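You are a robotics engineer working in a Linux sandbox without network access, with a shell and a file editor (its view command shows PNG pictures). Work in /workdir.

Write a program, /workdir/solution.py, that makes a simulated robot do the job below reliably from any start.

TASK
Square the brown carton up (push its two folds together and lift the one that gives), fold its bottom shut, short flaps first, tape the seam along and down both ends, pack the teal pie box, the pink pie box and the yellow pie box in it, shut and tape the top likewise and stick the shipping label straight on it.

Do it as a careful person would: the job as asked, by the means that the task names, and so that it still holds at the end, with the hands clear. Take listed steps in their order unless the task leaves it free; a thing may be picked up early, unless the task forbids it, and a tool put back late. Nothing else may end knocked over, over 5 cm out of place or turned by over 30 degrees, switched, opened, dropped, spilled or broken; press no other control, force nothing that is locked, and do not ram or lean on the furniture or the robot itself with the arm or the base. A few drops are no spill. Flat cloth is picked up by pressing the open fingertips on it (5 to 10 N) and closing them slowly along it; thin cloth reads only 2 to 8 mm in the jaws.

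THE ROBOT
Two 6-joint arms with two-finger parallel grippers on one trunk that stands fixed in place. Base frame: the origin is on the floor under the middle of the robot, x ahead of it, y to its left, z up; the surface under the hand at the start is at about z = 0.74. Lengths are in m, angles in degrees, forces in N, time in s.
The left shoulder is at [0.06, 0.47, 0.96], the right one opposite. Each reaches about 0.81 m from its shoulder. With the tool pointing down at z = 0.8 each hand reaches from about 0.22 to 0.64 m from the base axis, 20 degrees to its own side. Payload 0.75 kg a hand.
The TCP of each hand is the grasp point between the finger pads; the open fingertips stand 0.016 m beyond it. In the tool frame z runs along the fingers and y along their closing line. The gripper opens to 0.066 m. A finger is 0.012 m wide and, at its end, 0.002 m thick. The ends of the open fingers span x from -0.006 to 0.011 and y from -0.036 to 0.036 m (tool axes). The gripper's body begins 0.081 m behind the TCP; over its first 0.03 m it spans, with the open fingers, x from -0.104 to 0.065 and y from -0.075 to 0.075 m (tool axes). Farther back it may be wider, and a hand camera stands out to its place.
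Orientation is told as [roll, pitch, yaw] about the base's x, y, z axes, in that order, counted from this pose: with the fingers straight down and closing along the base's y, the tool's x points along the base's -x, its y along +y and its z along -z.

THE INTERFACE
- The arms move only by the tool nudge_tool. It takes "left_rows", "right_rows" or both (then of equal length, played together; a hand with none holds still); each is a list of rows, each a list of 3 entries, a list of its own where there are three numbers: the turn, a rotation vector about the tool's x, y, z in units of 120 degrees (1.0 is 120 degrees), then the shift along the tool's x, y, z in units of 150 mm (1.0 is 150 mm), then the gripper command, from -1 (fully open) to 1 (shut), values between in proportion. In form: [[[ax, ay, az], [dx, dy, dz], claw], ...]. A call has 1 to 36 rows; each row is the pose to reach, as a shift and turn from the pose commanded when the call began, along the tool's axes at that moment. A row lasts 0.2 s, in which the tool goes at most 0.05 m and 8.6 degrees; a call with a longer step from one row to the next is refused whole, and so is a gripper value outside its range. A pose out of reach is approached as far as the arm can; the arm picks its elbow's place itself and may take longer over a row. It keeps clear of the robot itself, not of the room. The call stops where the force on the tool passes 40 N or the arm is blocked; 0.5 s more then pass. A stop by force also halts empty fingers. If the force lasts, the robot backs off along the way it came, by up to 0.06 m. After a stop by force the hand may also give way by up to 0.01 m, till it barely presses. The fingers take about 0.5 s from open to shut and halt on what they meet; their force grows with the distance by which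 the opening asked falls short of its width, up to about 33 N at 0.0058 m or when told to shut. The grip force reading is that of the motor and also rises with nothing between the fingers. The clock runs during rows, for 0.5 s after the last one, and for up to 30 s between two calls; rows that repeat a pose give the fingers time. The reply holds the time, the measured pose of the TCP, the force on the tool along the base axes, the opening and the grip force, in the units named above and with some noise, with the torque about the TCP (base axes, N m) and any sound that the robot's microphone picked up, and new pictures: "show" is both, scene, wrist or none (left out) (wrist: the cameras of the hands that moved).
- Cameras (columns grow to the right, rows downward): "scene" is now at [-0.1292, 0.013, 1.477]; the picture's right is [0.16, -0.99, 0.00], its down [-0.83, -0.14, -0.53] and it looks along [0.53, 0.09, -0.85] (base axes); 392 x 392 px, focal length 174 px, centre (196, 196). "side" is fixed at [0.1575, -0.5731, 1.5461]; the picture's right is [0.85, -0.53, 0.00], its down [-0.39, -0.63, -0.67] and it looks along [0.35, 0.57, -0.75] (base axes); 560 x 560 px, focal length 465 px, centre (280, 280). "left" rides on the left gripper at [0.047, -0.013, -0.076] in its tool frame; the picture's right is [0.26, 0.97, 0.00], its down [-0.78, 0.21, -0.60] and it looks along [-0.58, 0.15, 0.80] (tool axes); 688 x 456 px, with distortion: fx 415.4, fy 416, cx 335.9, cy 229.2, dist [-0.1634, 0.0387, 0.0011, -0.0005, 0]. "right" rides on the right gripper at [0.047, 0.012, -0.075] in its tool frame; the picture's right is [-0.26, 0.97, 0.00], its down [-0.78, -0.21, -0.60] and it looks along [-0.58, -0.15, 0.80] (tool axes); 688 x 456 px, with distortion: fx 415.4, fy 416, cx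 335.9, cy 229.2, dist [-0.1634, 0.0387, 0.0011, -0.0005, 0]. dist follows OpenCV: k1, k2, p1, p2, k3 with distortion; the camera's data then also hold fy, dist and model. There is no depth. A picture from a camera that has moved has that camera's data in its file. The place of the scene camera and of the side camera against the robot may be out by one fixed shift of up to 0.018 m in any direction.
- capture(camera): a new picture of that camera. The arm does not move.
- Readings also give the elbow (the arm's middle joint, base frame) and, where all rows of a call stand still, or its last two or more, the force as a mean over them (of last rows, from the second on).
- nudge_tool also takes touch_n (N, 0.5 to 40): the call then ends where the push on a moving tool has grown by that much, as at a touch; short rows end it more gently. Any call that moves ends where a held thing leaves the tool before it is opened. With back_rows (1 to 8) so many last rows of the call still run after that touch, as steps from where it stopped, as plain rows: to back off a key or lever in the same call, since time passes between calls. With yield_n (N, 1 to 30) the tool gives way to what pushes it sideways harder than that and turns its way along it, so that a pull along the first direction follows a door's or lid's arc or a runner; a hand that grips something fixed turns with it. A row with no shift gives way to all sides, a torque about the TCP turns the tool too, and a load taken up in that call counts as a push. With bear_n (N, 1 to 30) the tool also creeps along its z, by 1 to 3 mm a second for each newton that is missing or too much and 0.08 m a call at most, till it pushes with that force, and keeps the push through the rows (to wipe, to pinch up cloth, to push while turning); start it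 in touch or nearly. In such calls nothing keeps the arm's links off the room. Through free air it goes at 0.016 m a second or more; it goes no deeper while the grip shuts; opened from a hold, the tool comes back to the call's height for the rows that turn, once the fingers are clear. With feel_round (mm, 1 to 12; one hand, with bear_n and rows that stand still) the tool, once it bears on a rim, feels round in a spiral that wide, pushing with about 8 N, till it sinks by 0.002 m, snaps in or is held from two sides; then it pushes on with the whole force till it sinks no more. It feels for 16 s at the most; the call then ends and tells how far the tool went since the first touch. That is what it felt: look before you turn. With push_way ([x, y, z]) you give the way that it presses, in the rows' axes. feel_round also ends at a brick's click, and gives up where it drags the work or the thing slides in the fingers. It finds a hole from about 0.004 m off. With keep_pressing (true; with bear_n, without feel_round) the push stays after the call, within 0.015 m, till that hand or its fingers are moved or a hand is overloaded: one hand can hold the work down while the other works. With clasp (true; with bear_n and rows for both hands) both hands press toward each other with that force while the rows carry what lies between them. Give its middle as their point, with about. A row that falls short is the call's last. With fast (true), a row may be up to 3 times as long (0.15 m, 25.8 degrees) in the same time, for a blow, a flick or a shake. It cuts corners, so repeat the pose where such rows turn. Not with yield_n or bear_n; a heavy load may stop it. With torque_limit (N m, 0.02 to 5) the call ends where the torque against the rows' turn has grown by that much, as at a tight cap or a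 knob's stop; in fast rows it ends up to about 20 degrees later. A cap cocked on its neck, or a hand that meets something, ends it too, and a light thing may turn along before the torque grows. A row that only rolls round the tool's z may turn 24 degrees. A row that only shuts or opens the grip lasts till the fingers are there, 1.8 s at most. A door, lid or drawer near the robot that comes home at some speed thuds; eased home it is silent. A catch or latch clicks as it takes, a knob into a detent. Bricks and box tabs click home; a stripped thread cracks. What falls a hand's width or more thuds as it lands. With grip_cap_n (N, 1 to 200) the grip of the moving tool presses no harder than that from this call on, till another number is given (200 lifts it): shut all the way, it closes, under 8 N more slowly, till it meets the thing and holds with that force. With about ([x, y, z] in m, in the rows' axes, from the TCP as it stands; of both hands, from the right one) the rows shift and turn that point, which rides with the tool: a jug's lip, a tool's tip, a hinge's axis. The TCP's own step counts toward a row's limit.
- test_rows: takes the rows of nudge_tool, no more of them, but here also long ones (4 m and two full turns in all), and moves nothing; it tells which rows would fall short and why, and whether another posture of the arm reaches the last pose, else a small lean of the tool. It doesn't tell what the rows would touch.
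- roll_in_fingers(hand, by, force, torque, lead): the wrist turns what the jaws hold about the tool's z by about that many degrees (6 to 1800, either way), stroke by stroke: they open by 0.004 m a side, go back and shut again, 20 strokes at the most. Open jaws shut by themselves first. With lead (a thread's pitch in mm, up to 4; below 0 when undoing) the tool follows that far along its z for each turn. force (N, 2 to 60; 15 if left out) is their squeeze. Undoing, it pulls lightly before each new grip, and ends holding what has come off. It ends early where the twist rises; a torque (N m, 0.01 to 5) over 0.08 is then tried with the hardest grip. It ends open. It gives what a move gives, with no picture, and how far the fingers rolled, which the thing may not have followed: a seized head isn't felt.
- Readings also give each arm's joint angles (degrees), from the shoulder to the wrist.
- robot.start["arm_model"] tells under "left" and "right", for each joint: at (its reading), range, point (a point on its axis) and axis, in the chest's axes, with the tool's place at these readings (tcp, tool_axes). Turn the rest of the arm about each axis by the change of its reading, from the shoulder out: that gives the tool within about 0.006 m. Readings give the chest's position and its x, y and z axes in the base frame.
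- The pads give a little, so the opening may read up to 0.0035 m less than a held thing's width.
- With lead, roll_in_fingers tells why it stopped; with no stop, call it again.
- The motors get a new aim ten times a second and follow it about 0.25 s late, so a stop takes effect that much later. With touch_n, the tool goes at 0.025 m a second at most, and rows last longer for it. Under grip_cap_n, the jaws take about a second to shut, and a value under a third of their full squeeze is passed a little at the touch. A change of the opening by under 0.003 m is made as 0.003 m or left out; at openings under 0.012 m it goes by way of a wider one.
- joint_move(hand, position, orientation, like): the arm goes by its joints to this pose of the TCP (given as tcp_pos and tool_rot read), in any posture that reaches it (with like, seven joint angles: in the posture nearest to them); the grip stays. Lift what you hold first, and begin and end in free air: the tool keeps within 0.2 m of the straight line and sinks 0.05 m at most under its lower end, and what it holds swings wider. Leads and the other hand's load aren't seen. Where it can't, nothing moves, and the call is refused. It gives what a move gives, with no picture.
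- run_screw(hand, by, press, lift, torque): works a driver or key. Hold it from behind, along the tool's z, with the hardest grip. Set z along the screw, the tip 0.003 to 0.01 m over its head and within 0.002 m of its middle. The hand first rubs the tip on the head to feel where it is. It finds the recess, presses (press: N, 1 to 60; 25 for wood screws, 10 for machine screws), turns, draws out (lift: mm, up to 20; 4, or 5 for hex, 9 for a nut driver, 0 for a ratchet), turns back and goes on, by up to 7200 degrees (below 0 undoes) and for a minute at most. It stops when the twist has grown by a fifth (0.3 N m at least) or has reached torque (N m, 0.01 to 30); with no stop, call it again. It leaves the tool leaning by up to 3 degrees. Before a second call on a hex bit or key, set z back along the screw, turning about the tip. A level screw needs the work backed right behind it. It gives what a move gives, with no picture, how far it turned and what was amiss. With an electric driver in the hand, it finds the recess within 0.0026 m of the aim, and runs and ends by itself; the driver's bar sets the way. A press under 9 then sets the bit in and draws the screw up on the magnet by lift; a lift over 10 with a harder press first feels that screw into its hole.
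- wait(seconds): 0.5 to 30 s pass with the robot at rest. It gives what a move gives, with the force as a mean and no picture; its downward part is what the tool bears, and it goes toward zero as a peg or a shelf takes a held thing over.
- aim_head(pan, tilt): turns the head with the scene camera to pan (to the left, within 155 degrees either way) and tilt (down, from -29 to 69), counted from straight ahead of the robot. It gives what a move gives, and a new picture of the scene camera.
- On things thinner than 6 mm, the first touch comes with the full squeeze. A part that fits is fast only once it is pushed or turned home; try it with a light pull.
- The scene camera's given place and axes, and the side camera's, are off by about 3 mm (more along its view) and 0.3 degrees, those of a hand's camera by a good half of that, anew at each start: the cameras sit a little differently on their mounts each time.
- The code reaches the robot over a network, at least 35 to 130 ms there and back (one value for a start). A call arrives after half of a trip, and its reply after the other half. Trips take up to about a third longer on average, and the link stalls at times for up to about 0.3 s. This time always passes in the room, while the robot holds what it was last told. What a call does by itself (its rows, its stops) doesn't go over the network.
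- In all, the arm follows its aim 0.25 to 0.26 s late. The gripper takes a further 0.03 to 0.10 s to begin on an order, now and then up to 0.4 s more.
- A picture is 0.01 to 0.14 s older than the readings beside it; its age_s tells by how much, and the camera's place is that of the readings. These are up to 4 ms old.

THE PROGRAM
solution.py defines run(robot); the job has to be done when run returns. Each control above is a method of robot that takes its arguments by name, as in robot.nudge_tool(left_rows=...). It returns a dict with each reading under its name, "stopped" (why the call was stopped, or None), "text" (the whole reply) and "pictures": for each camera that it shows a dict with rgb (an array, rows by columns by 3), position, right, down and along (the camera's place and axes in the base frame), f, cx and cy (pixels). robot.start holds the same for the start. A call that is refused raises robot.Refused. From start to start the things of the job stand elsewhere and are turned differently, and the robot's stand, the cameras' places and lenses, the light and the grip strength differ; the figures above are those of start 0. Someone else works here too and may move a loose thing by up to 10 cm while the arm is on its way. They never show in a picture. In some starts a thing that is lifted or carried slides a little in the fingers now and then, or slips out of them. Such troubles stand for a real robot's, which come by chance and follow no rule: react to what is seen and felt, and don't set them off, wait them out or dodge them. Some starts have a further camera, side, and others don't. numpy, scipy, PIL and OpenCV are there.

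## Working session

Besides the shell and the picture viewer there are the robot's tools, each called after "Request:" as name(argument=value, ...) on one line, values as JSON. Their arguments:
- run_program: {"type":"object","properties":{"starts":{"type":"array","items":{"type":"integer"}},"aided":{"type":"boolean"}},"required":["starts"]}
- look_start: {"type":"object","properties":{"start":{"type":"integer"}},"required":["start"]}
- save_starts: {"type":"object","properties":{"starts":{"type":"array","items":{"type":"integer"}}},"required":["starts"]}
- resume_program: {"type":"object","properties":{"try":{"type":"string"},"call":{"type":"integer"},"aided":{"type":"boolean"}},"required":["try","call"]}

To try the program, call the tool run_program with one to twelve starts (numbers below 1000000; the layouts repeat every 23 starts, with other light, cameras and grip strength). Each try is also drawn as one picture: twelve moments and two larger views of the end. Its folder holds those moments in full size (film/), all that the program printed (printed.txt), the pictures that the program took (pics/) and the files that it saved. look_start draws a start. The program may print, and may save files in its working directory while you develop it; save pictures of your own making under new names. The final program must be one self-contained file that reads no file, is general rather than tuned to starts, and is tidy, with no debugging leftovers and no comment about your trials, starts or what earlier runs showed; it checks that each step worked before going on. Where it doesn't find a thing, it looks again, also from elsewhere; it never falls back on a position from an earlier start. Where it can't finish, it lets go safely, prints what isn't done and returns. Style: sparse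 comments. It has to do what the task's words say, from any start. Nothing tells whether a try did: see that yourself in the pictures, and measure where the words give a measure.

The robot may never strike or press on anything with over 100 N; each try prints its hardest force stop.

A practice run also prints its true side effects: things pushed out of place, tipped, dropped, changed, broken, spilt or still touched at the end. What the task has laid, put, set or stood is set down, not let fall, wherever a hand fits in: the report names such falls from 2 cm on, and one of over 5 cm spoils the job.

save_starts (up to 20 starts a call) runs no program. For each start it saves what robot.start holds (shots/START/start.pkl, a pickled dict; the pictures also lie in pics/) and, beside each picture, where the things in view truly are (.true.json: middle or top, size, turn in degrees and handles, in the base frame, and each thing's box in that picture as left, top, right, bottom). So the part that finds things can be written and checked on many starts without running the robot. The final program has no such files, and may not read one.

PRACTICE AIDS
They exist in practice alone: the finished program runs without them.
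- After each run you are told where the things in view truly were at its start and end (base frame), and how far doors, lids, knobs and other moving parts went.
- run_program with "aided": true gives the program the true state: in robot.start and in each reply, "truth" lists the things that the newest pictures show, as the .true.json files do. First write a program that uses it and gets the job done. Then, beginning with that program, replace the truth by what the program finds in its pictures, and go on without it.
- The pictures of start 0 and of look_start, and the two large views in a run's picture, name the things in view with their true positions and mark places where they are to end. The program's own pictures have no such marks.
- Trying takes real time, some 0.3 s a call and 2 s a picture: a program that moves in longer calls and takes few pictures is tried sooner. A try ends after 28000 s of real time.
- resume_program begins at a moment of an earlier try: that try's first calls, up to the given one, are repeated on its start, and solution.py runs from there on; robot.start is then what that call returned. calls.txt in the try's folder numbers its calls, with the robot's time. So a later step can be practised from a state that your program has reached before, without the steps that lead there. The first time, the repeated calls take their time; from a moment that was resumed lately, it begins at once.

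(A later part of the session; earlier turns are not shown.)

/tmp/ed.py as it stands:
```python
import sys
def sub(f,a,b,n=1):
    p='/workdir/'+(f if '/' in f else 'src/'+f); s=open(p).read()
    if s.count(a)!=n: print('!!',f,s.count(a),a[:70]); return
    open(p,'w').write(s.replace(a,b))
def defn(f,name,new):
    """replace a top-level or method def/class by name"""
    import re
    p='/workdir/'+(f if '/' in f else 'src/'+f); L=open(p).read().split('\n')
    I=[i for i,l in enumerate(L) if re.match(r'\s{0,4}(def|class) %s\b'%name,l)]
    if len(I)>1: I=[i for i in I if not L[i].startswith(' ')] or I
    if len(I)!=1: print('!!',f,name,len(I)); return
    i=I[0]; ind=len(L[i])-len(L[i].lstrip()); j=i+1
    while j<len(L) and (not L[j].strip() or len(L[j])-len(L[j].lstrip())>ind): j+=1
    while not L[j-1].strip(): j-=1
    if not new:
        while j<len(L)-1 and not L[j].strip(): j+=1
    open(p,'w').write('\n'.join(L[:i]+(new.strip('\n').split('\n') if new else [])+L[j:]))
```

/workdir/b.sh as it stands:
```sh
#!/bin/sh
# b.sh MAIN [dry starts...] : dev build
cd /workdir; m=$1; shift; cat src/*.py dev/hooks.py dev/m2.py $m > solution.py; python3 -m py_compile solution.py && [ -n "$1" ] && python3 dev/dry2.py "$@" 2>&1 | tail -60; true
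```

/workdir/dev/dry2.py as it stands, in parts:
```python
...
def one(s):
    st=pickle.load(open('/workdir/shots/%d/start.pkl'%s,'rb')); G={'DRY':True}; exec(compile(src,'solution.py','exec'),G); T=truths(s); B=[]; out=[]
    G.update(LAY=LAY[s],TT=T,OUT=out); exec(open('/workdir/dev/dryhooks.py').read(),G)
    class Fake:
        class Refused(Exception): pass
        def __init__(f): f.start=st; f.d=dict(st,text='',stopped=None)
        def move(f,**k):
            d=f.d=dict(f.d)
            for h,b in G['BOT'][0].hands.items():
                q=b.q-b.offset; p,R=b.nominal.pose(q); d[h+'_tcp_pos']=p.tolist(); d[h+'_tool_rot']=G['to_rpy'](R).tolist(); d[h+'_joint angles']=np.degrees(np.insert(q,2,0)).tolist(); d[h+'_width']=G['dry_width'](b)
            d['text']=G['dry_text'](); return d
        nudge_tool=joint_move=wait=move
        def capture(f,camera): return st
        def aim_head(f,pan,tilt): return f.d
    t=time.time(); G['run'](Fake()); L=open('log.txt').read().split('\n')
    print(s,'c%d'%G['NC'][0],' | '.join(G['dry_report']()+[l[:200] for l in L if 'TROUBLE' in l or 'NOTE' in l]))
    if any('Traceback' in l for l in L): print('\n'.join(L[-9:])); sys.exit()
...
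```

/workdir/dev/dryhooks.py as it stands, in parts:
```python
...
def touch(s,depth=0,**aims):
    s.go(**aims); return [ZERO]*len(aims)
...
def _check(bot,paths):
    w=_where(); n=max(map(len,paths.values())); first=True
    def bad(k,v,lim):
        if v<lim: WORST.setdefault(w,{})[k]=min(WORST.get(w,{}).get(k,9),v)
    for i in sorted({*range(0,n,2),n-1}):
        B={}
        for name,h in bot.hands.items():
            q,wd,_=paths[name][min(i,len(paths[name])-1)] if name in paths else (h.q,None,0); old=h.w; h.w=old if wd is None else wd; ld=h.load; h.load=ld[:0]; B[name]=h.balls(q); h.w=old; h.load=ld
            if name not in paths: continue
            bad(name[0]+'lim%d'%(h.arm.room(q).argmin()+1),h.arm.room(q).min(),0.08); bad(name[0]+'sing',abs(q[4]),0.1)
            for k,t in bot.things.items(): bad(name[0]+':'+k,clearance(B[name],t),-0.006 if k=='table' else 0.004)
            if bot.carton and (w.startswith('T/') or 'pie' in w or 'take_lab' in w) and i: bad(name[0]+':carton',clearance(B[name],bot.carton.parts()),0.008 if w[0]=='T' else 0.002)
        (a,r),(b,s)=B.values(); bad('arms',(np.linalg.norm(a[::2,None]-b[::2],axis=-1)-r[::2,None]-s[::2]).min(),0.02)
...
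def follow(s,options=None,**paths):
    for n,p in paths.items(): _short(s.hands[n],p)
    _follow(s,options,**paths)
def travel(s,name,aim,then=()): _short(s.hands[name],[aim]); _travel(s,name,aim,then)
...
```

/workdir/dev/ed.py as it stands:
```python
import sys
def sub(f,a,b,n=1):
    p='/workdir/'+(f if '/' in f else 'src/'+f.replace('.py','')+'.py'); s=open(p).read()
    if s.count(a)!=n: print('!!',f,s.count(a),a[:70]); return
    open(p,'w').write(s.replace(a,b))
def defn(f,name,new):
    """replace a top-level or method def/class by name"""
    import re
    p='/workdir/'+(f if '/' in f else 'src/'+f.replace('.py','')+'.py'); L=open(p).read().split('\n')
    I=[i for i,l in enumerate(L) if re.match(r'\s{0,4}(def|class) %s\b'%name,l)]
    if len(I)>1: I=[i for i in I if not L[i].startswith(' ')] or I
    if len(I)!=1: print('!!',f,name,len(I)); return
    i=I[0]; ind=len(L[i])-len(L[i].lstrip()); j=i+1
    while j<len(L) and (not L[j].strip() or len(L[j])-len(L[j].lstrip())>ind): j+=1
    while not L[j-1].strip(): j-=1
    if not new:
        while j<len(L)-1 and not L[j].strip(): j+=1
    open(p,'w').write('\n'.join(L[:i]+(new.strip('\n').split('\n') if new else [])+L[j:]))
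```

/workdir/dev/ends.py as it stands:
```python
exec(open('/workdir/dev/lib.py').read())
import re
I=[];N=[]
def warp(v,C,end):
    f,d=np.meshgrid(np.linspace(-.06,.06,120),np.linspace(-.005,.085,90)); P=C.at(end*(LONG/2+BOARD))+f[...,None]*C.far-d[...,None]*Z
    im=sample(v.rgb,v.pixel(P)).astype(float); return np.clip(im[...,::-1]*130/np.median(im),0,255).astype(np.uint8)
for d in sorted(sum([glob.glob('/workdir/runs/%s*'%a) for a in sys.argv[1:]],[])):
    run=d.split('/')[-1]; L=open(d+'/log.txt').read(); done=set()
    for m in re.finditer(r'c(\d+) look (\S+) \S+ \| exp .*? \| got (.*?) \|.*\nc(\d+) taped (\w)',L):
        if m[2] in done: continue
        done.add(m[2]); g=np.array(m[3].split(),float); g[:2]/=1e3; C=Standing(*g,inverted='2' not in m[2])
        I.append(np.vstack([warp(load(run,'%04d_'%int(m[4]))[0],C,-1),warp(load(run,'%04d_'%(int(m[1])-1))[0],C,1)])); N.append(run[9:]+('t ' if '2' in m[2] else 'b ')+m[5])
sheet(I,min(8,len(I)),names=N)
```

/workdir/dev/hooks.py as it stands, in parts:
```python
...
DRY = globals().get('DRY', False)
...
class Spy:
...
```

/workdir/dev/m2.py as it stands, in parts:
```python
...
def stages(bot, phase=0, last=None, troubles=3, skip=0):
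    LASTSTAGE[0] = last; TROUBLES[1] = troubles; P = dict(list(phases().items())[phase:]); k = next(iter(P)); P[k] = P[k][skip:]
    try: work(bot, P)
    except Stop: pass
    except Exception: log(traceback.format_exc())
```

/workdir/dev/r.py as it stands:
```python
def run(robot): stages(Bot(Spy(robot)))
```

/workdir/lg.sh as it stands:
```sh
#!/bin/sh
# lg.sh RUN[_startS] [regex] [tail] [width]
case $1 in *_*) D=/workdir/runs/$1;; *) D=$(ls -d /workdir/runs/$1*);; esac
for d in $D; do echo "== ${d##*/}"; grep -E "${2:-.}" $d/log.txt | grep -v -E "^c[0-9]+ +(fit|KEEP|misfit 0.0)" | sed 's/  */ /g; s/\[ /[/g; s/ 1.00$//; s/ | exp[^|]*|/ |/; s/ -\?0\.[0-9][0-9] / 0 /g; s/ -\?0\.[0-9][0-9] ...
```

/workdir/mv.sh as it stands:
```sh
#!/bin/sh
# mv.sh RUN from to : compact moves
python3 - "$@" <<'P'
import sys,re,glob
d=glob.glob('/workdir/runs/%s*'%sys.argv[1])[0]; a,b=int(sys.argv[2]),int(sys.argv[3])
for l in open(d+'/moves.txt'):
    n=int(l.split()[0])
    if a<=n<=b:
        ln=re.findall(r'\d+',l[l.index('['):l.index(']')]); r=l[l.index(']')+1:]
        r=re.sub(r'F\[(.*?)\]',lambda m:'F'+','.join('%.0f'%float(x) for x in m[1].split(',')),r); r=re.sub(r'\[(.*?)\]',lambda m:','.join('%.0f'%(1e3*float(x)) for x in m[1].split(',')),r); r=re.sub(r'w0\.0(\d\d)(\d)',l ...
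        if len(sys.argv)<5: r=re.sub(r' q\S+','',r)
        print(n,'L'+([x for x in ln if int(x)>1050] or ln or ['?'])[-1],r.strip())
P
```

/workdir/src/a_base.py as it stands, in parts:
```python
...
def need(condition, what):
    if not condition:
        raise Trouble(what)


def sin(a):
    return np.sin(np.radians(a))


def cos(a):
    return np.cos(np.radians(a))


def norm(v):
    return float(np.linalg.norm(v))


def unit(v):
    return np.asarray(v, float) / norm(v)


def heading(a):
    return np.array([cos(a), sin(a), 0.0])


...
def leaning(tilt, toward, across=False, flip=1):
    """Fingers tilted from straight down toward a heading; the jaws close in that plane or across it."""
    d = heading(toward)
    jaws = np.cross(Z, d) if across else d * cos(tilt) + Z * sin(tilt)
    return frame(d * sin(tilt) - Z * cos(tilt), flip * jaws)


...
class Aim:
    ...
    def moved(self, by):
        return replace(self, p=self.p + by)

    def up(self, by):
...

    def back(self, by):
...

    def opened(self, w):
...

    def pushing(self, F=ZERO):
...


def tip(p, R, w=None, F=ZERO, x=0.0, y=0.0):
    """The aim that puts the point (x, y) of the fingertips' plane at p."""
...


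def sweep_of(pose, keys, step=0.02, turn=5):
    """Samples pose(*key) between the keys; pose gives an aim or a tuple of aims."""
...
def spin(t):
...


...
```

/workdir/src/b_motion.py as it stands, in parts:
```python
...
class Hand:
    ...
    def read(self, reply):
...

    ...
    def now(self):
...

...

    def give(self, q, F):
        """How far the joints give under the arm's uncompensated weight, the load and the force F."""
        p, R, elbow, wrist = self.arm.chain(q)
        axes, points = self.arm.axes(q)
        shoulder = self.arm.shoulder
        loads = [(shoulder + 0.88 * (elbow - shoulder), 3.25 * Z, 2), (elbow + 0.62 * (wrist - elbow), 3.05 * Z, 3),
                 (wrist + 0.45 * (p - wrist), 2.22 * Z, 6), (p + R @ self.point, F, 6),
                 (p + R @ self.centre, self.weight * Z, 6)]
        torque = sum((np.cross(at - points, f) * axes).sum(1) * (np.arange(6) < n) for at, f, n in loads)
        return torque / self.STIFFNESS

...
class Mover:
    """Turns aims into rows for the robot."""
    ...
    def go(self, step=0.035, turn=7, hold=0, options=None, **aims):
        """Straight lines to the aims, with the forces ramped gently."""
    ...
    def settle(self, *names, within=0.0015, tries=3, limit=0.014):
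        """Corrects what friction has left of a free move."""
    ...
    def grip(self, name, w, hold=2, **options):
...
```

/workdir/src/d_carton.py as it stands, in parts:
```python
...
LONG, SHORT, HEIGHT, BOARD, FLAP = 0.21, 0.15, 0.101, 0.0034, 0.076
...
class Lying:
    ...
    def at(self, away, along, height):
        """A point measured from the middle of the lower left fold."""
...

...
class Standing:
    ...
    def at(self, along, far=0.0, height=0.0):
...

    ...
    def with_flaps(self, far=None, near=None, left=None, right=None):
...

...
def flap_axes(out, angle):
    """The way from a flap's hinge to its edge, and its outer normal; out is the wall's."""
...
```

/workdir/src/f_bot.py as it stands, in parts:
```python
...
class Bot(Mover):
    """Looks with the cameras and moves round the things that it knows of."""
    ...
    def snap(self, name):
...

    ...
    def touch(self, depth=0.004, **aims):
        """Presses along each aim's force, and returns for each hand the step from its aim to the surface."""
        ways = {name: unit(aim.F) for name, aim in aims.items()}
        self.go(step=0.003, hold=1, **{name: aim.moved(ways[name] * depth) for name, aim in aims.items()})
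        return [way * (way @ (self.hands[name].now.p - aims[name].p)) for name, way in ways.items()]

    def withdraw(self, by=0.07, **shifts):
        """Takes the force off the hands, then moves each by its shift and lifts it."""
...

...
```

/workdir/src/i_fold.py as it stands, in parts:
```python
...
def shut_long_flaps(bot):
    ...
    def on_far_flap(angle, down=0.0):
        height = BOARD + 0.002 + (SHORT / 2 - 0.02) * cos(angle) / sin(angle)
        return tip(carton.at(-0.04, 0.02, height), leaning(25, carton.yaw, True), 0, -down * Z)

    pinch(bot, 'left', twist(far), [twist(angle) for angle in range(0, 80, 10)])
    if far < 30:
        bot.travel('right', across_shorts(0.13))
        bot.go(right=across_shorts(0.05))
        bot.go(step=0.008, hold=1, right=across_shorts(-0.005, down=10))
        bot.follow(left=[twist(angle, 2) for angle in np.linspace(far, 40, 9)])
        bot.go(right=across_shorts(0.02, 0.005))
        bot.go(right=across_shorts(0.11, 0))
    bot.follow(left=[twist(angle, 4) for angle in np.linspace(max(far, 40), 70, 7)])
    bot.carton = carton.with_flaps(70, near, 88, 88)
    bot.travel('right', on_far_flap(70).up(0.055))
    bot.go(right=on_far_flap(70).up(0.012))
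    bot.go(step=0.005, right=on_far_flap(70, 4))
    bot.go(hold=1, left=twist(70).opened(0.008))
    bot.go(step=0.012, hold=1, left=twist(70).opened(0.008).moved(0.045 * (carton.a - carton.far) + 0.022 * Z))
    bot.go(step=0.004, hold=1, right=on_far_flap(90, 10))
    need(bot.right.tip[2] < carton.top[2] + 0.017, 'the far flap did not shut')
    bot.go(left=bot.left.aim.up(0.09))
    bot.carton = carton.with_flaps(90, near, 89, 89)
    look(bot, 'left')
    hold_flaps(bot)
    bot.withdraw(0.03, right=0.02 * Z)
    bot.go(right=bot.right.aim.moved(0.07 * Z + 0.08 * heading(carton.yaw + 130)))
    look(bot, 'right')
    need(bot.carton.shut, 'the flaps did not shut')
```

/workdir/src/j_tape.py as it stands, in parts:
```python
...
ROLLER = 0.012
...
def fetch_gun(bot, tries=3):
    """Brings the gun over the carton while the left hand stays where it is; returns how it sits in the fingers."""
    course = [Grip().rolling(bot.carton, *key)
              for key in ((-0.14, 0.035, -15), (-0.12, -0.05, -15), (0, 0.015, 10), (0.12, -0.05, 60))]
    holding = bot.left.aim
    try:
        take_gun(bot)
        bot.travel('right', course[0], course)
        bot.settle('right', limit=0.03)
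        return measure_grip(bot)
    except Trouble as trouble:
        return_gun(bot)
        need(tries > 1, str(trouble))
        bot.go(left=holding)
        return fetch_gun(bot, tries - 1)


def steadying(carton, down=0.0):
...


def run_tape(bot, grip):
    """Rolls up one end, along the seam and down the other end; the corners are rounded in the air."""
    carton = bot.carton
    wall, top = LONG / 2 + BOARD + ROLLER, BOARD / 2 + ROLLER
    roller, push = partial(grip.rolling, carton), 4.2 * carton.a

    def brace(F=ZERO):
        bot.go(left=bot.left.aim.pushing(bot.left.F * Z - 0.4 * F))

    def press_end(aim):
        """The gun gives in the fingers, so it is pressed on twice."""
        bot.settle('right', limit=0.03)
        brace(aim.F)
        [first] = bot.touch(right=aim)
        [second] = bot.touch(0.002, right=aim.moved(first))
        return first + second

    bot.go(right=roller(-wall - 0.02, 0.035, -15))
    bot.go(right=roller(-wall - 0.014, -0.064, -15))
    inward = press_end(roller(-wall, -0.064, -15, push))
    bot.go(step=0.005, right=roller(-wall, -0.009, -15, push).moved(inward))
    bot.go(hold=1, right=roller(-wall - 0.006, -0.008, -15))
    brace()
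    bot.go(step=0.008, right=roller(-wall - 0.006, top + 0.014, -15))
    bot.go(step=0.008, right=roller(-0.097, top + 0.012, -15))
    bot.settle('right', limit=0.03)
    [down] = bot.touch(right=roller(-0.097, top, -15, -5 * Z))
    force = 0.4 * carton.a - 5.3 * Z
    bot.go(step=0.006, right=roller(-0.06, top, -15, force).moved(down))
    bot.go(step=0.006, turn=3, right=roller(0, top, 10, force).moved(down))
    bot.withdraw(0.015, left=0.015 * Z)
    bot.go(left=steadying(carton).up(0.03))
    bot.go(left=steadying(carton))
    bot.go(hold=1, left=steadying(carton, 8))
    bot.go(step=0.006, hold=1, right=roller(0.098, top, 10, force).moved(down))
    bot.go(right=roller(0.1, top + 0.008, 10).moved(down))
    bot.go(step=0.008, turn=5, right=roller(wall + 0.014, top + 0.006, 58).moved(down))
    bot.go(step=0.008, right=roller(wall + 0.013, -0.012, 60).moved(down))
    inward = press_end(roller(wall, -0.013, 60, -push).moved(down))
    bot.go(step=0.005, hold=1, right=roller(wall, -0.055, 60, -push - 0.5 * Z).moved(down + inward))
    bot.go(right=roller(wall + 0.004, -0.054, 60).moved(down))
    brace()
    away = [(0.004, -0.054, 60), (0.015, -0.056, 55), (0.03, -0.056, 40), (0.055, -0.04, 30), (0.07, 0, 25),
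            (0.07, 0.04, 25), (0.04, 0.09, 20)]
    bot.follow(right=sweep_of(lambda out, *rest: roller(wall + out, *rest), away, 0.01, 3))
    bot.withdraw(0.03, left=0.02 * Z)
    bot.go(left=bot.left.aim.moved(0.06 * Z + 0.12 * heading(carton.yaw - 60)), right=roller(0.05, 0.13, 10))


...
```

```bash
cd /workdir && sed -n '1915p' runs/080_start9/solution.py; ./mv.sh 080_start9 372 374 q; ./lg.sh 080_start9 'FIT rs|shut_tape s' 7 140; ./mv.sh 080_start0 539 543 q; ./mv.sh 080_start1 542 545 q; for s in 3 6; do n=$(grep -E "1758" runs/080_start$s/moves.txt | tail -1 | cut -d' ' -f1); ./mv.sh 080_start$s $((n-3)) $((n)) q; done; grep -h TEXT runs/080_start0/log.txt | sed -n '1,200p' | grep -E "^c54[0-3]" | cut -c1-250
```

```text
    bot.go(step=0.008, right=roller(-0.097, top + 0.012, -15))
372 L1898 l 347,-87,929 F-1,-1,17 w34 q72,38,68,-40,48,-115
373 L1914 r 592,-205,1126 F-7,-2,-6 w22 q15,45,17,38,94,-30
374 L1915 r 600,-200,1063 F-6,-2,-8 w22 q15,45,28,37,89,-33
== 080_start9
c336 look shut_tape s0.87 | got 401 -122 153 87 90 90 89 89 | true 400 -122 153 87 90 90 90 90
c346 look shut_tape s0.86 | got 400 -122 153 87 90 90 89 89 | true 400 -122 153 87 90 90 90 90
c362 FIT rs [49.8293 -0.1868 -0.0111] sd [0.4434 0.0013 0.0008] m0.68 n 76 0.1s
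c392 look shut_tape s0.87 | got 398 -124 153 87 90 90 89 89 | true 398 -123 153 87 90 90 90 90
c397 look shut_tape s0.86 | got 398 -124 153 87 90 88 89 89 | true 398 -123 153 87 90 90 90 90
c407 look shut_tape s0.91 | got 397 -123 153 88 90 90 89 89 | true 398 -123 153 87 90 90 90 90
c424 FIT rs [49.6571 -0.1886 -0.0105] sd [0.4436 0.0014 0.0006] m0.62 n 68 0.1s
539 L1753 r 450,-118,881 F-6,-5,8 w0 q34,48,53,21,91,-117
540 L1754 l 321,-53,856 F0,2,0 w9 q83,61,59,-78,83,-135
541 L1755 l 300,-55,861 F2,7,-5 w10 q85,61,58,-76,86,-136
542 L1756 r 451,-119,870 F-7,-6,29 w0 q34,48,54,21,88,-118
543 L1758 l 298,-52,858 F-2,5,0 w9 q85,61,58,-76,86,-140
542 L1639 l 287,-55,918 F-4,12,-1 w0 q74,34,72,-26,57,150 r 495,-168,917 F14,4,-1 w0 q23,40,63,34,82,-52
543 L1633 l 322,-73,836 F8,-15,2 w0 q71,58,42,-22,76,140 r 458,-146,836 F-9,-1,5 w0 q31,40,75,22,67,-43
544 L1633 l 337,-79,894 F7,-18,-2 w0 q69,46,55,-21,63,141 r 448,-144,894 F1,1,-5 w0 q28,33,79,34,70,-53
545 L1032 l 337,-79,894 F6,-16,-2 w0 q69,45,55,-21,62,141 r 448,-144,894 F1,1,-6 w0 q28,33,79,34,70,-53
687 L1754 l 306,-73,876 F-0,12,1 w8 q85,60,60,-85,83,-136
688 L1755 l 264,-79,898 F4,7,0 w7 q89,61,55,-82,89,-139
689 L1756 r 448,-113,868 F-9,-6,21 w0 q34,48,56,25,88,-118
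690 L1758 l 243,-83,994 F-0,-1,-5 w7 q92,51,54,-82,92,-148
713 L1754 l 332,-32,853 F-1,12,3 w9 q81,60,60,-74,85,-137
714 L1755 l 295,-41,865 F2,1,-3 w9 q85,60,57,-72,90,-139
715 L1756 r 441,-130,862 F1,1,25 w0 q34,48,56,19,91,-118
716 L1758 l 286,-48,966 F0,-2,-4 w9 q86,50,57,-72,91,-148
```

```bash
cd /workdir && cat > /tmp/e.py <<'E'
exec(open('/workdir/dev/ed.py').read())
sub('i_fold','''        height = BOARD + 0.002 + (SHORT / 2 - 0.02) * cos(angle) / sin(angle)
        return tip(carton.at(-0.04, 0.02, height), leaning(25, carton.yaw, True), 0, -down * Z)
''','''        edge, normal = flap_axes(carton.far, angle)
        spot = carton.at(-0.04, SHORT / 2) + edge * 0.055 + normal * (BOARD + 0.002)
        return tip(spot, leaning(25, carton.yaw, True), 0, -down * Z)
''')
p='/workdir/src/i_fold.py'; s=open(p).read()
a=s.index("    bot.follow(left=[twist(angle, 4)"); b=s.index("    bot.carton = carton.with_flaps(90, near, 89, 89)")
s=s[:a]+'''    bot.follow(left=[twist(angle, 3) for angle in np.linspace(max(far, 40), 62, 6)])
    bot.carton = carton.with_flaps(62, near, 88, 88)
    bot.travel('right', on_far_flap(62).up(0.04))
    sag = (bot.left.now.p - bot.left.aim.p) * Z
    bot.go(step=0.007, hold=1, right=on_far_flap(62, 3).moved(sag))
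    free = twist(62).opened(0.018).moved(sag)
    bot.go(hold=2, left=free)
    bot.go(step=0.012, hold=1, left=free.back(0.05).moved(0.016 * carton.a))
    bot.go(step=0.02, left=bot.left.aim.up(0.08))
    bot.go(step=0.004, hold=1, right=on_far_flap(90, 10))
    need(bot.right.tip[2] < carton.top[2] + 0.017, 'the far flap did not shut')
'''+s[b:]
open(p,'w').write(s)
defn('j_tape','run_tape','''def run_tape(bot, grip):
    """Rolls up one end, along the seam and down the other end; the corners are rounded in the air."""
    carton = bot.carton
    wall, top = LONG / 2 + BOARD + ROLLER, BOARD / 2 + ROLLER
    roller = partial(grip.rolling, carton)

    def roll_end(end, start, stop, lean):
        """The gun twists in the fingers as it is pressed on; the wrist makes up for that."""
        force, inward = -3.8 * end * carton.a, 0.0

        def pressing(height):
            aim = roller(end * wall, height, lean, force)
            lever = np.cross(aim.R[:, 2], aim.R @ bot.right.point) @ unit(force)
            twist = np.clip(0.7 * inward / lever, -0.2, 0.2)
            return replace(aim, R=aim.R @ spin(twist)).moved(unit(force) * (inward - twist * lever))

        bot.go(step=0.015, right=roller(end * (wall + 0.014), start, lean))
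        bot.settle('right', limit=0.03)
        holding = bot.left.aim
        bot.go(left=holding.pushing(holding.F - 0.5 * force))
        inward = bot.touch(0.008, right=pressing(start))[0] @ unit(force)
        bot.go(turn=3, hold=1, right=pressing(start))
        bot.go(step=0.005, hold=1, right=pressing(stop))
        bot.go(turn=3, hold=1, right=roller(end * (wall + 0.005), stop, lean), left=holding)

    bot.go(right=roller(-wall - 0.02, 0.02, -15))
    roll_end(-1, -0.064, -0.01, -15)
    bot.go(step=0.008, right=roller(-wall - 0.006, top + 0.014, -5))
    bot.go(step=0.008, right=roller(-0.097, top + 0.012, -5))
    bot.settle('right', limit=0.03)
    [down] = bot.touch(right=roller(-0.097, top, -5, -5 * Z))
    force = 0.4 * carton.a - 5.3 * Z
    bot.go(step=0.006, turn=3, right=roller(0, top, 10, force).moved(down))
    bot.withdraw(0.015, left=0.015 * Z)
    bot.go(left=steadying(carton).up(0.03))
    bot.go(left=steadying(carton))
    bot.go(hold=1, left=steadying(carton, 8))
    bot.go(step=0.006, hold=1, right=roller(0.098, top, 10, force).moved(down))
    bot.go(right=roller(0.1, top + 0.008, 10).moved(down))
    bot.go(step=0.008, turn=5, right=roller(wall + 0.014, top + 0.006, 58).moved(down))
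    roll_end(1, -0.015, -0.056, 62)
    away = [(0.005, -0.056, 62), (0.015, -0.056, 55), (0.03, -0.056, 40), (0.055, -0.04, 30), (0.07, 0, 25),
            (0.07, 0.04, 25), (0.04, 0.09, 20)]
    bot.follow(right=sweep_of(lambda out, *rest: roller(wall + out, *rest), away, 0.01, 3))
    bot.withdraw(0.03, left=0.02 * Z)
    bot.go(left=bot.left.aim.moved(0.06 * Z + 0.12 * heading(carton.yaw - 60)), right=roller(0.05, 0.13, 10))
''')
sub('j_tape',"((-0.14, 0.035, -15), (-0.12","((-0.14, 0.035, -5), (-0.12")
sub('j_tape',"roller(-wall - 0.02, 0.02, -15)","roller(-wall - 0.02, -0.01, -10)")
p='/workdir/dev/dryhooks.py'; s=open(p).read()
s=s.replace("bad(name[0]+'sing',abs(q[4]),0.1)","bad(name[0]+'sing',abs(q[4]),0.1); bad(name[0]+'elbow',np.degrees(q[2])/1e3,0.032)"); open(p,'w').write(s)
E
python3 /tmp/e.py; export OMP_NUM_THREADS=1; ./b.sh dev/r.py 2 | sed 's/ | /\n/g'
```

```text
The carton is packed, taped and labelled.
2 c652 T/calibrati:1125 lelbow 25 relbow 24
calibrati:1126 lelbow 25 relbow 24
T/calibrati:1129 relbow 28
fold_left:1580 lelbow 32
fold_left:1582 lelbow 32
T/shut_long:1752 relbow 20
shut_long:1754 relbow 24
T/hold_flap:1715 lelbow 25
hold_flap:1716 lelbow 31
shut_long:1765 relbow 31
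take_gun:1834 r:gun -11
take_pie:2108 l:teal -16 l:pink -16 l:yellow -16
pack_pie:2147 lelbow 29
pack_pie:2149 lelbow 32
pack_pie:2158 lelbow 32
take_gun:1834b r:gun -11
take_labe:2228 l:feeder -6
take_labe:2230 l:feeder -2
T/press_lab:2243 relbow 32
```

```bash
cd /workdir && cat > /tmp/e.py <<'E'
exec(open('/workdir/dev/ed.py').read())
sub('i_fold',"return tip(spot, leaning(25, carton.yaw, True), 0, -down * Z)","return tip(spot, leaning(25, carton.yaw - 20, True), 0, -down * Z)")
sub('f_bot','''        return [way * (way @ (self.hands[name].now.p - aims[name].p)) for name, way in ways.items()]
''','''        return [way * (way @ self.hands[name].beyond(aims[name])) for name, way in ways.items()]
''')
sub('b_motion','''    def give(self, q, F):''','''    def beyond(self, aim):
        """The step from where an aim puts the point that pushes to where that is."""
        return self.now.p - aim.p + (self.now.R - aim.R) @ self.point

    def give(self, q, F):''')
sub('i_fold',"sag = (bot.left.now.p - bot.left.aim.p) * Z","sag = bot.left.beyond(bot.left.aim) * Z")
E
python3 /tmp/e.py; cat > dev/t.py <<'E'
_go = Mover.go
def go(s, *a, **k):
    _go(s, *a, **k); h = s.right
    if h.weight > 4 and 'right' in k and (norm(h.F[:2]) > 3 or k.get('step') == 0.015) and not DRY:
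        s.snap('right'); s.snap('scene'); pickle.dump((h.now.p, h.now.R, h.aim.p, h.aim.R, h.width, s.carton.values), open('v/%04d.now' % NC[0], 'wb'))
Mover.go = go
def run(robot): stages(Bot(Spy(robot)), last='shut_tape', troubles=1)
E
export OMP_NUM_THREADS=1; ./b.sh dev/t.py 2 | sed 's/ | /\n/g' | grep -v calib
```

```text
fold_left:1584 lelbow 32
fold_left:1586 lelbow 32
T/hold_flap:1719 lelbow 25
hold_flap:1720 lelbow 31
take_gun:1838 r:gun -11
```

Request:
run_program(starts=[3,10,9], aided=true)

```text
start 3: the program ran to its end; ended at 527 s after 338 calls; force stops 0; side effects: none; picture: runs/081_start3/film.png
truly, at the start (base frame, m): brown carton middle [0.476, -0.087, 0.742], turned -95.0 degrees; pie box middle [0.41, 0.128, 0.762], turned -12.0 degrees; brown carton inside top [0.432, -0.083, 0.818], turned -95.0 degrees; pie box middle [0.426, 0.206, 0.762], turned -12.0 degrees; pie box middle [0.443, 0.284, 0.762], turned -12.0 degrees; shipping label middle [0.652, 0.129, 0.815], turned -71.0 degrees; brown carton left bottom flap middle [0.394, -0.05, 0.748], turned to 0.0 degrees (shut 90.0, open 0.0); brown carton front bottom flap middle [0.388, -0.08, 0.742], turned to 0.0 degrees (shut 90.0, open 0.0); brown carton left wall middle [0.479, -0.057, 0.748], turned to 2.0 degrees (shut 90.0, open 0.0); brown carton back bottom flap middle [0.375, -0.229, 0.751], turned to 0.0 degrees (shut 90.0, open 0.0); brown carton right bottom flap middle [0.377, -0.259, 0.744], turned to -0.0 degrees (shut 90.0, open 0.0); brown carton back wall middle [0.464, -0.236, 0.751], turned to 178.0 degrees (shut 90.0, open 0.0); brown carton left top flap middle [0.563, -0.064, 0.748], turned to 0.0 degrees (shut 90.0, open 0.0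); brown carton front top flap middle [0.565, -0.094, 0.742], turned to 0.0 degrees (shut 90.0, open 0.0); order tray middle [0.426, 0.206, 0.745], turned -102.0 degrees; brown carton right wall middle [0.461, -0.266, 0.744], turned to 2.0 degrees (shut 90.0, open 0.0)
truly, at the end (base frame, m): brown carton middle [0.36, -0.181, 0.866], turned -31.0 degrees; pie box middle [0.41, 0.128, 0.762], turned -12.0 degrees; brown carton inside top [0.4, -0.115, 0.911], turned -31.0 degrees; pie box middle [0.426, 0.206, 0.762], turned -12.0 degrees; pie box middle [0.443, 0.284, 0.762], turned -12.0 degrees; shipping label middle [0.652, 0.129, 0.815], turned -71.0 degrees; brown carton right bottom flap middle [0.462, -0.151, 0.913], turned to 90.0 degrees (shut 90.0, open 0.0); brown carton right wall middle [0.494, -0.172, 0.866], turned to 87.4 degrees (shut 90.0, open 0.0); brown carton front bottom flap middle [0.38, -0.148, 0.917], turned to 90.2 degrees (shut 90.0, open 0.0); brown carton right top flap middle [0.494, -0.172, 0.782], turned to -0.0 degrees (shut 90.0, open 0.0); brown carton back bottom flap middle [0.425, -0.085, 0.917], turned to 90.3 degrees (shut 90.0, open 0.0); brown carton left bottom flap middle [0.343, -0.083, 0.913], turned to 90.0 degrees (shut 90.0, open 0.0); brown carton front top flap middle [0.361, -0.18, 0.778], turned to 1.5 degrees (shut 90.0, open 0.0); brown carton back wall middle [0.445, -0.052, 0.866], turned to 92.6 degrees (shut 90.0, open 0.0); brown carton left wall middle [0.311, -0.061, 0.866], turned to 87.4 degrees (shut 90.0, open 0.0); red tape gun middle [0.551, -0.502, 0.773], turned -12.0 degrees
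truly, parts that move: brown carton left bottom flap turns from 90 (shut) to 0 (open) degrees: 0 at the start, -0.1 to 124.3 on the way, 90 at the end; brown carton front bottom flap turns from 90 (shut) to 0 (open) degrees: 0 at the start, -0.5 to 90.3 on the way, 90.2 at the end; brown carton left wall turns from 90 (shut) to 0 (open) degrees: 2 at the start, 2 to 123.9 on the way, 87.4 at the end; brown carton back bottom flap turns from 90 (shut) to 0 (open) degrees: 0 at the start, -1.7 to 90.3 on the way, 90.3 at the end; brown carton right bottom flap turns from 90 (shut) to 0 (open) degrees: -0 at the start, -0 to 108.4 on the way, 90 at the end; brown carton back wall turns from 90 (shut) to 0 (open) degrees: 178 at the start, 56.1 to 178 on the way, 92.6 at the end; brown carton left top flap turns from 90 (shut) to 0 (open) degrees: 0 at the start, 0 to 1.2 on the way, 1.1 at the end; brown carton front top flap turns from 90 (shut) to 0 (open) degrees: 0 at the start, -7 to 3.8 on the way, 1.5 at the end
Trouble: the tape is not complete.

start 10: the program ran to its end; ended at 555 s after 337 calls; force stops 0; side effects: none; picture: runs/081_start10/film.png
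truly, at the start (base frame, m): brown carton middle [0.374, -0.115, 0.742], turned -76.0 degrees; pie box middle [0.364, 0.15, 0.762], turned -26.0 degrees; brown carton inside top [0.331, -0.126, 0.818], turned -76.0 degrees; pie box middle [0.4, 0.222, 0.762], turned -26.0 degrees; pie box middle [0.435, 0.294, 0.762], turned -26.0 degrees; shipping label middle [0.609, 0.12, 0.815], turned -102.0 degrees; brown carton left bottom flap middle [0.285, -0.106, 0.748], turned to 0.0 degrees (shut 90.0, open 0.0); brown carton front bottom flap middle [0.288, -0.137, 0.742], turned to 0.0 degrees (shut 90.0, open 0.0); brown carton left wall middle [0.367, -0.086, 0.748], turned to 2.0 degrees (shut 90.0, open 0.0); brown carton left top flap middle [0.449, -0.065, 0.748], turned to 0.0 degrees (shut 90.0, open 0.0); order tray middle [0.4, 0.222, 0.745], turned -116.0 degrees; brown carton front top flap middle [0.46, -0.093, 0.742], turned to 0.0 degrees (shut 90.0, open 0.0); brown carton back bottom flap middle [0.325, -0.282, 0.751], turned to 0.0 degrees (shut 90.0, open 0.0); brown carton back wall middle [0.411, -0.26, 0.751], turned to 178.0 degrees (shut 90.0, open 0.0); brown carton right bottom flap middle [0.336, -0.31, 0.744], turned to -0.0 degrees (shut 90.0, open 0.0); brown carton right wall middle [0.419, -0.289, 0.744], turned to 2.0 degrees (shut 90.0, open 0.0)
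truly, at the end (base frame, m): brown carton middle [0.358, -0.183, 0.866], turned -30.0 degrees; pie box middle [0.364, 0.15, 0.762], turned -26.0 degrees; brown carton inside top [0.397, -0.117, 0.911], turned -30.0 degrees; pie box middle [0.4, 0.222, 0.762], turned -26.0 degrees; pie box middle [0.435, 0.294, 0.762], turned -26.0 degrees; shipping label middle [0.609, 0.12, 0.815], turned -102.0 degrees; brown carton right bottom flap middle [0.459, -0.151, 0.913], turned to 89.9 degrees (shut 90.0, open 0.0); brown carton right wall middle [0.492, -0.172, 0.866], turned to 87.8 degrees (shut 90.0, open 0.0); brown carton front bottom flap middle [0.378, -0.15, 0.917], turned to 90.3 degrees (shut 90.0, open 0.0); brown carton right top flap middle [0.492, -0.172, 0.782], turned to -0.0 degrees (shut 90.0, open 0.0); brown carton back bottom flap middle [0.421, -0.086, 0.917], turned to 90.3 degrees (shut 90.0, open 0.0); brown carton left bottom flap middle [0.339, -0.085, 0.913], turned to 89.9 degrees (shut 90.0, open 0.0); brown carton front top flap middle [0.358, -0.183, 0.778], turned to 0.1 degrees (shut 90.0, open 0.0); brown carton back wall middle [0.441, -0.053, 0.866], turned to 92.2 degrees (shut 90.0, open 0.0); brown carton left wall middle [0.307, -0.064, 0.866], turned to 87.8 degrees (shut 90.0, open 0.0); leaflet middle [0.755, -0.198, 0.873], turned -82.0 degrees
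truly, parts that move: brown carton left bottom flap turns from 90 (shut) to 0 (open) degrees: 0 at the start, 0 to 122.4 on the way, 89.9 at the end; brown carton front bottom flap turns from 90 (shut) to 0 (open) degrees: 0 at the start, -1.5 to 90.3 on the way, 90.3 at the end; brown carton left wall turns from 90 (shut) to 0 (open) degrees: 2 at the start, 2 to 123.2 on the way, 87.8 at the end; brown carton left top flap turns from 90 (shut) to 0 (open) degrees: 0 at the start, 0 to 1.3 on the way, 1.2 at the end; brown carton front top flap turns from 90 (shut) to 0 (open) degrees: 0 at the start, -2.2 to 2.6 on the way, 0.1 at the end; brown carton back bottom flap turns from 90 (shut) to 0 (open) degrees: 0 at the start, -1.7 to 90.3 on the way, 90.3 at the end; brown carton back wall turns from 90 (shut) to 0 (open) degrees: 178 at the start, 56.8 to 178 on the way, 92.2 at the end; brown carton right bottom flap turns from 90 (shut) to 0 (open) degrees: -0 at the start, -0 to 104.3 on the way, 89.9 at the end
Trouble: the tape is not complete.

start 9: the program ran to its end; ended at 555 s after 339 calls; force stops 0; side effects: none; picture: runs/081_start9/film.png
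truly, at the start (base frame, m): brown carton middle [0.429, -0.1, 0.742], turned -103.0 degrees; pie box middle [0.448, 0.114, 0.762], turned -2.0 degrees; brown carton inside top [0.386, -0.09, 0.818], turned -103.0 degrees; pie box middle [0.451, 0.194, 0.762], turned -2.0 degrees; pie box middle [0.453, 0.274, 0.762], turned -2.0 degrees; shipping label middle [0.67, 0.162, 0.815], turned -119.0 degrees; brown carton front bottom flap middle [0.343, -0.08, 0.742], turned to 0.0 degrees (shut 90.0, open 0.0); brown carton left bottom flap middle [0.353, -0.052, 0.748], turned to 0.0 degrees (shut 90.0, open 0.0); order tray middle [0.451, 0.194, 0.745], turned -92.0 degrees; brown carton back bottom flap middle [0.309, -0.226, 0.751], turned to 0.0 degrees (shut 90.0, open 0.0); brown carton left wall middle [0.436, -0.071, 0.748], turned to 2.0 degrees (shut 90.0, open 0.0); brown carton back wall middle [0.395, -0.246, 0.751], turned to 178.0 degrees (shut 90.0, open 0.0); brown carton left top flap middle [0.519, -0.09, 0.748], turned to 0.0 degrees (shut 90.0, open 0.0); brown carton front top flap middle [0.516, -0.12, 0.742], turned to 0.0 degrees (shut 90.0, open 0.0); brown carton back top flap middle [0.482, -0.266, 0.751], turned to 0.0 degrees (shut 90.0, open 0.0); label feeder middle [0.692, 0.149, 0.777], turned -119.0 degrees
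truly, at the end (base frame, m): brown carton middle [0.367, -0.187, 0.866], turned -31.0 degrees; pie box middle [0.448, 0.114, 0.762], turned -2.0 degrees; brown carton inside top [0.407, -0.121, 0.911], turned -31.0 degrees; pie box middle [0.451, 0.194, 0.762], turned -2.0 degrees; pie box middle [0.453, 0.274, 0.762], turned -2.0 degrees; shipping label middle [0.67, 0.162, 0.815], turned -119.0 degrees; brown carton right bottom flap middle [0.469, -0.157, 0.913], turned to 90.0 degrees (shut 90.0, open 0.0); brown carton right wall middle [0.501, -0.178, 0.866], turned to 87.5 degrees (shut 90.0, open 0.0); brown carton front bottom flap middle [0.387, -0.154, 0.917], turned to 90.2 degrees (shut 90.0, open 0.0); brown carton back bottom flap middle [0.432, -0.091, 0.917], turned to 90.3 degrees (shut 90.0, open 0.0); brown carton right top flap middle [0.501, -0.178, 0.782], turned to -0.0 degrees (shut 90.0, open 0.0); brown carton left bottom flap middle [0.35, -0.089, 0.913], turned to 90.0 degrees (shut 90.0, open 0.0); brown carton front top flap middle [0.368, -0.186, 0.778], turned to 1.4 degrees (shut 90.0, open 0.0); brown carton back wall middle [0.452, -0.059, 0.866], turned to 92.5 degrees (shut 90.0, open 0.0); red tape gun middle [0.528, -0.49, 0.773], turned -14.0 degrees; tool tray middle [0.528, -0.482, 0.745], turned -102.0 degrees
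truly, parts that move: brown carton front bottom flap turns from 90 (shut) to 0 (open) degrees: 0 at the start, -1 to 90.3 on the way, 90.2 at the end; brown carton left bottom flap turns from 90 (shut) to 0 (open) degrees: 0 at the start, 0 to 118.4 on the way, 90 at the end; brown carton back bottom flap turns from 90 (shut) to 0 (open) degrees: 0 at the start, -1.6 to 90.3 on the way, 90.3 at the end; brown carton left wall turns from 90 (shut) to 0 (open) degrees: 2 at the start, 2 to 124.2 on the way, 87.5 at the end; brown carton back wall turns from 90 (shut) to 0 (open) degrees: 178 at the start, 55.8 to 178 on the way, 92.5 at the end; brown carton left top flap turns from 90 (shut) to 0 (open) degrees: 0 at the start, 0 to 0 on the way, 0 at the end; brown carton front top flap turns from 90 (shut) to 0 (open) degrees: 0 at the start, -6.9 to 4.3 on the way, 1.4 at the end; brown carton back top flap turns from 90 (shut) to 0 (open) degrees: 0 at the start, -3 to 5.2 on the way, -0.1 at the end
Trouble: the tape is not complete.
```

```bash
cd /workdir && ./lg.sh 081 'TROUBLE|STOP|REF|Trace|taped|FIT rs' 6 150; python3 dev/ends.py 081
```

```text
== 081_start10
c265 FIT rs [49.9122 -0.1874 -0.0076] sd [0.3911 0.0012 0.0007] m0.53 n 56 0.1s
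c335 taped False
c335 TROUBLE shut_tape the tape is not complete [1974]
== 081_start3
c269 FIT rs [48.8187 -0.1884 -0.0088] sd [0.4389 0.0017 0.0006] m0.58 n 61 0.1s
c336 taped False
c336 TROUBLE shut_tape the tape is not complete [1974]
== 081_start9
c270 FIT rs [49.8434 -0.189 -0.0091] sd [0.4202 0.0012 0.0007] m0.45 n 49 0.1s
c337 taped False
c337 TROUBLE shut_tape the tape is not complete [1974]
```

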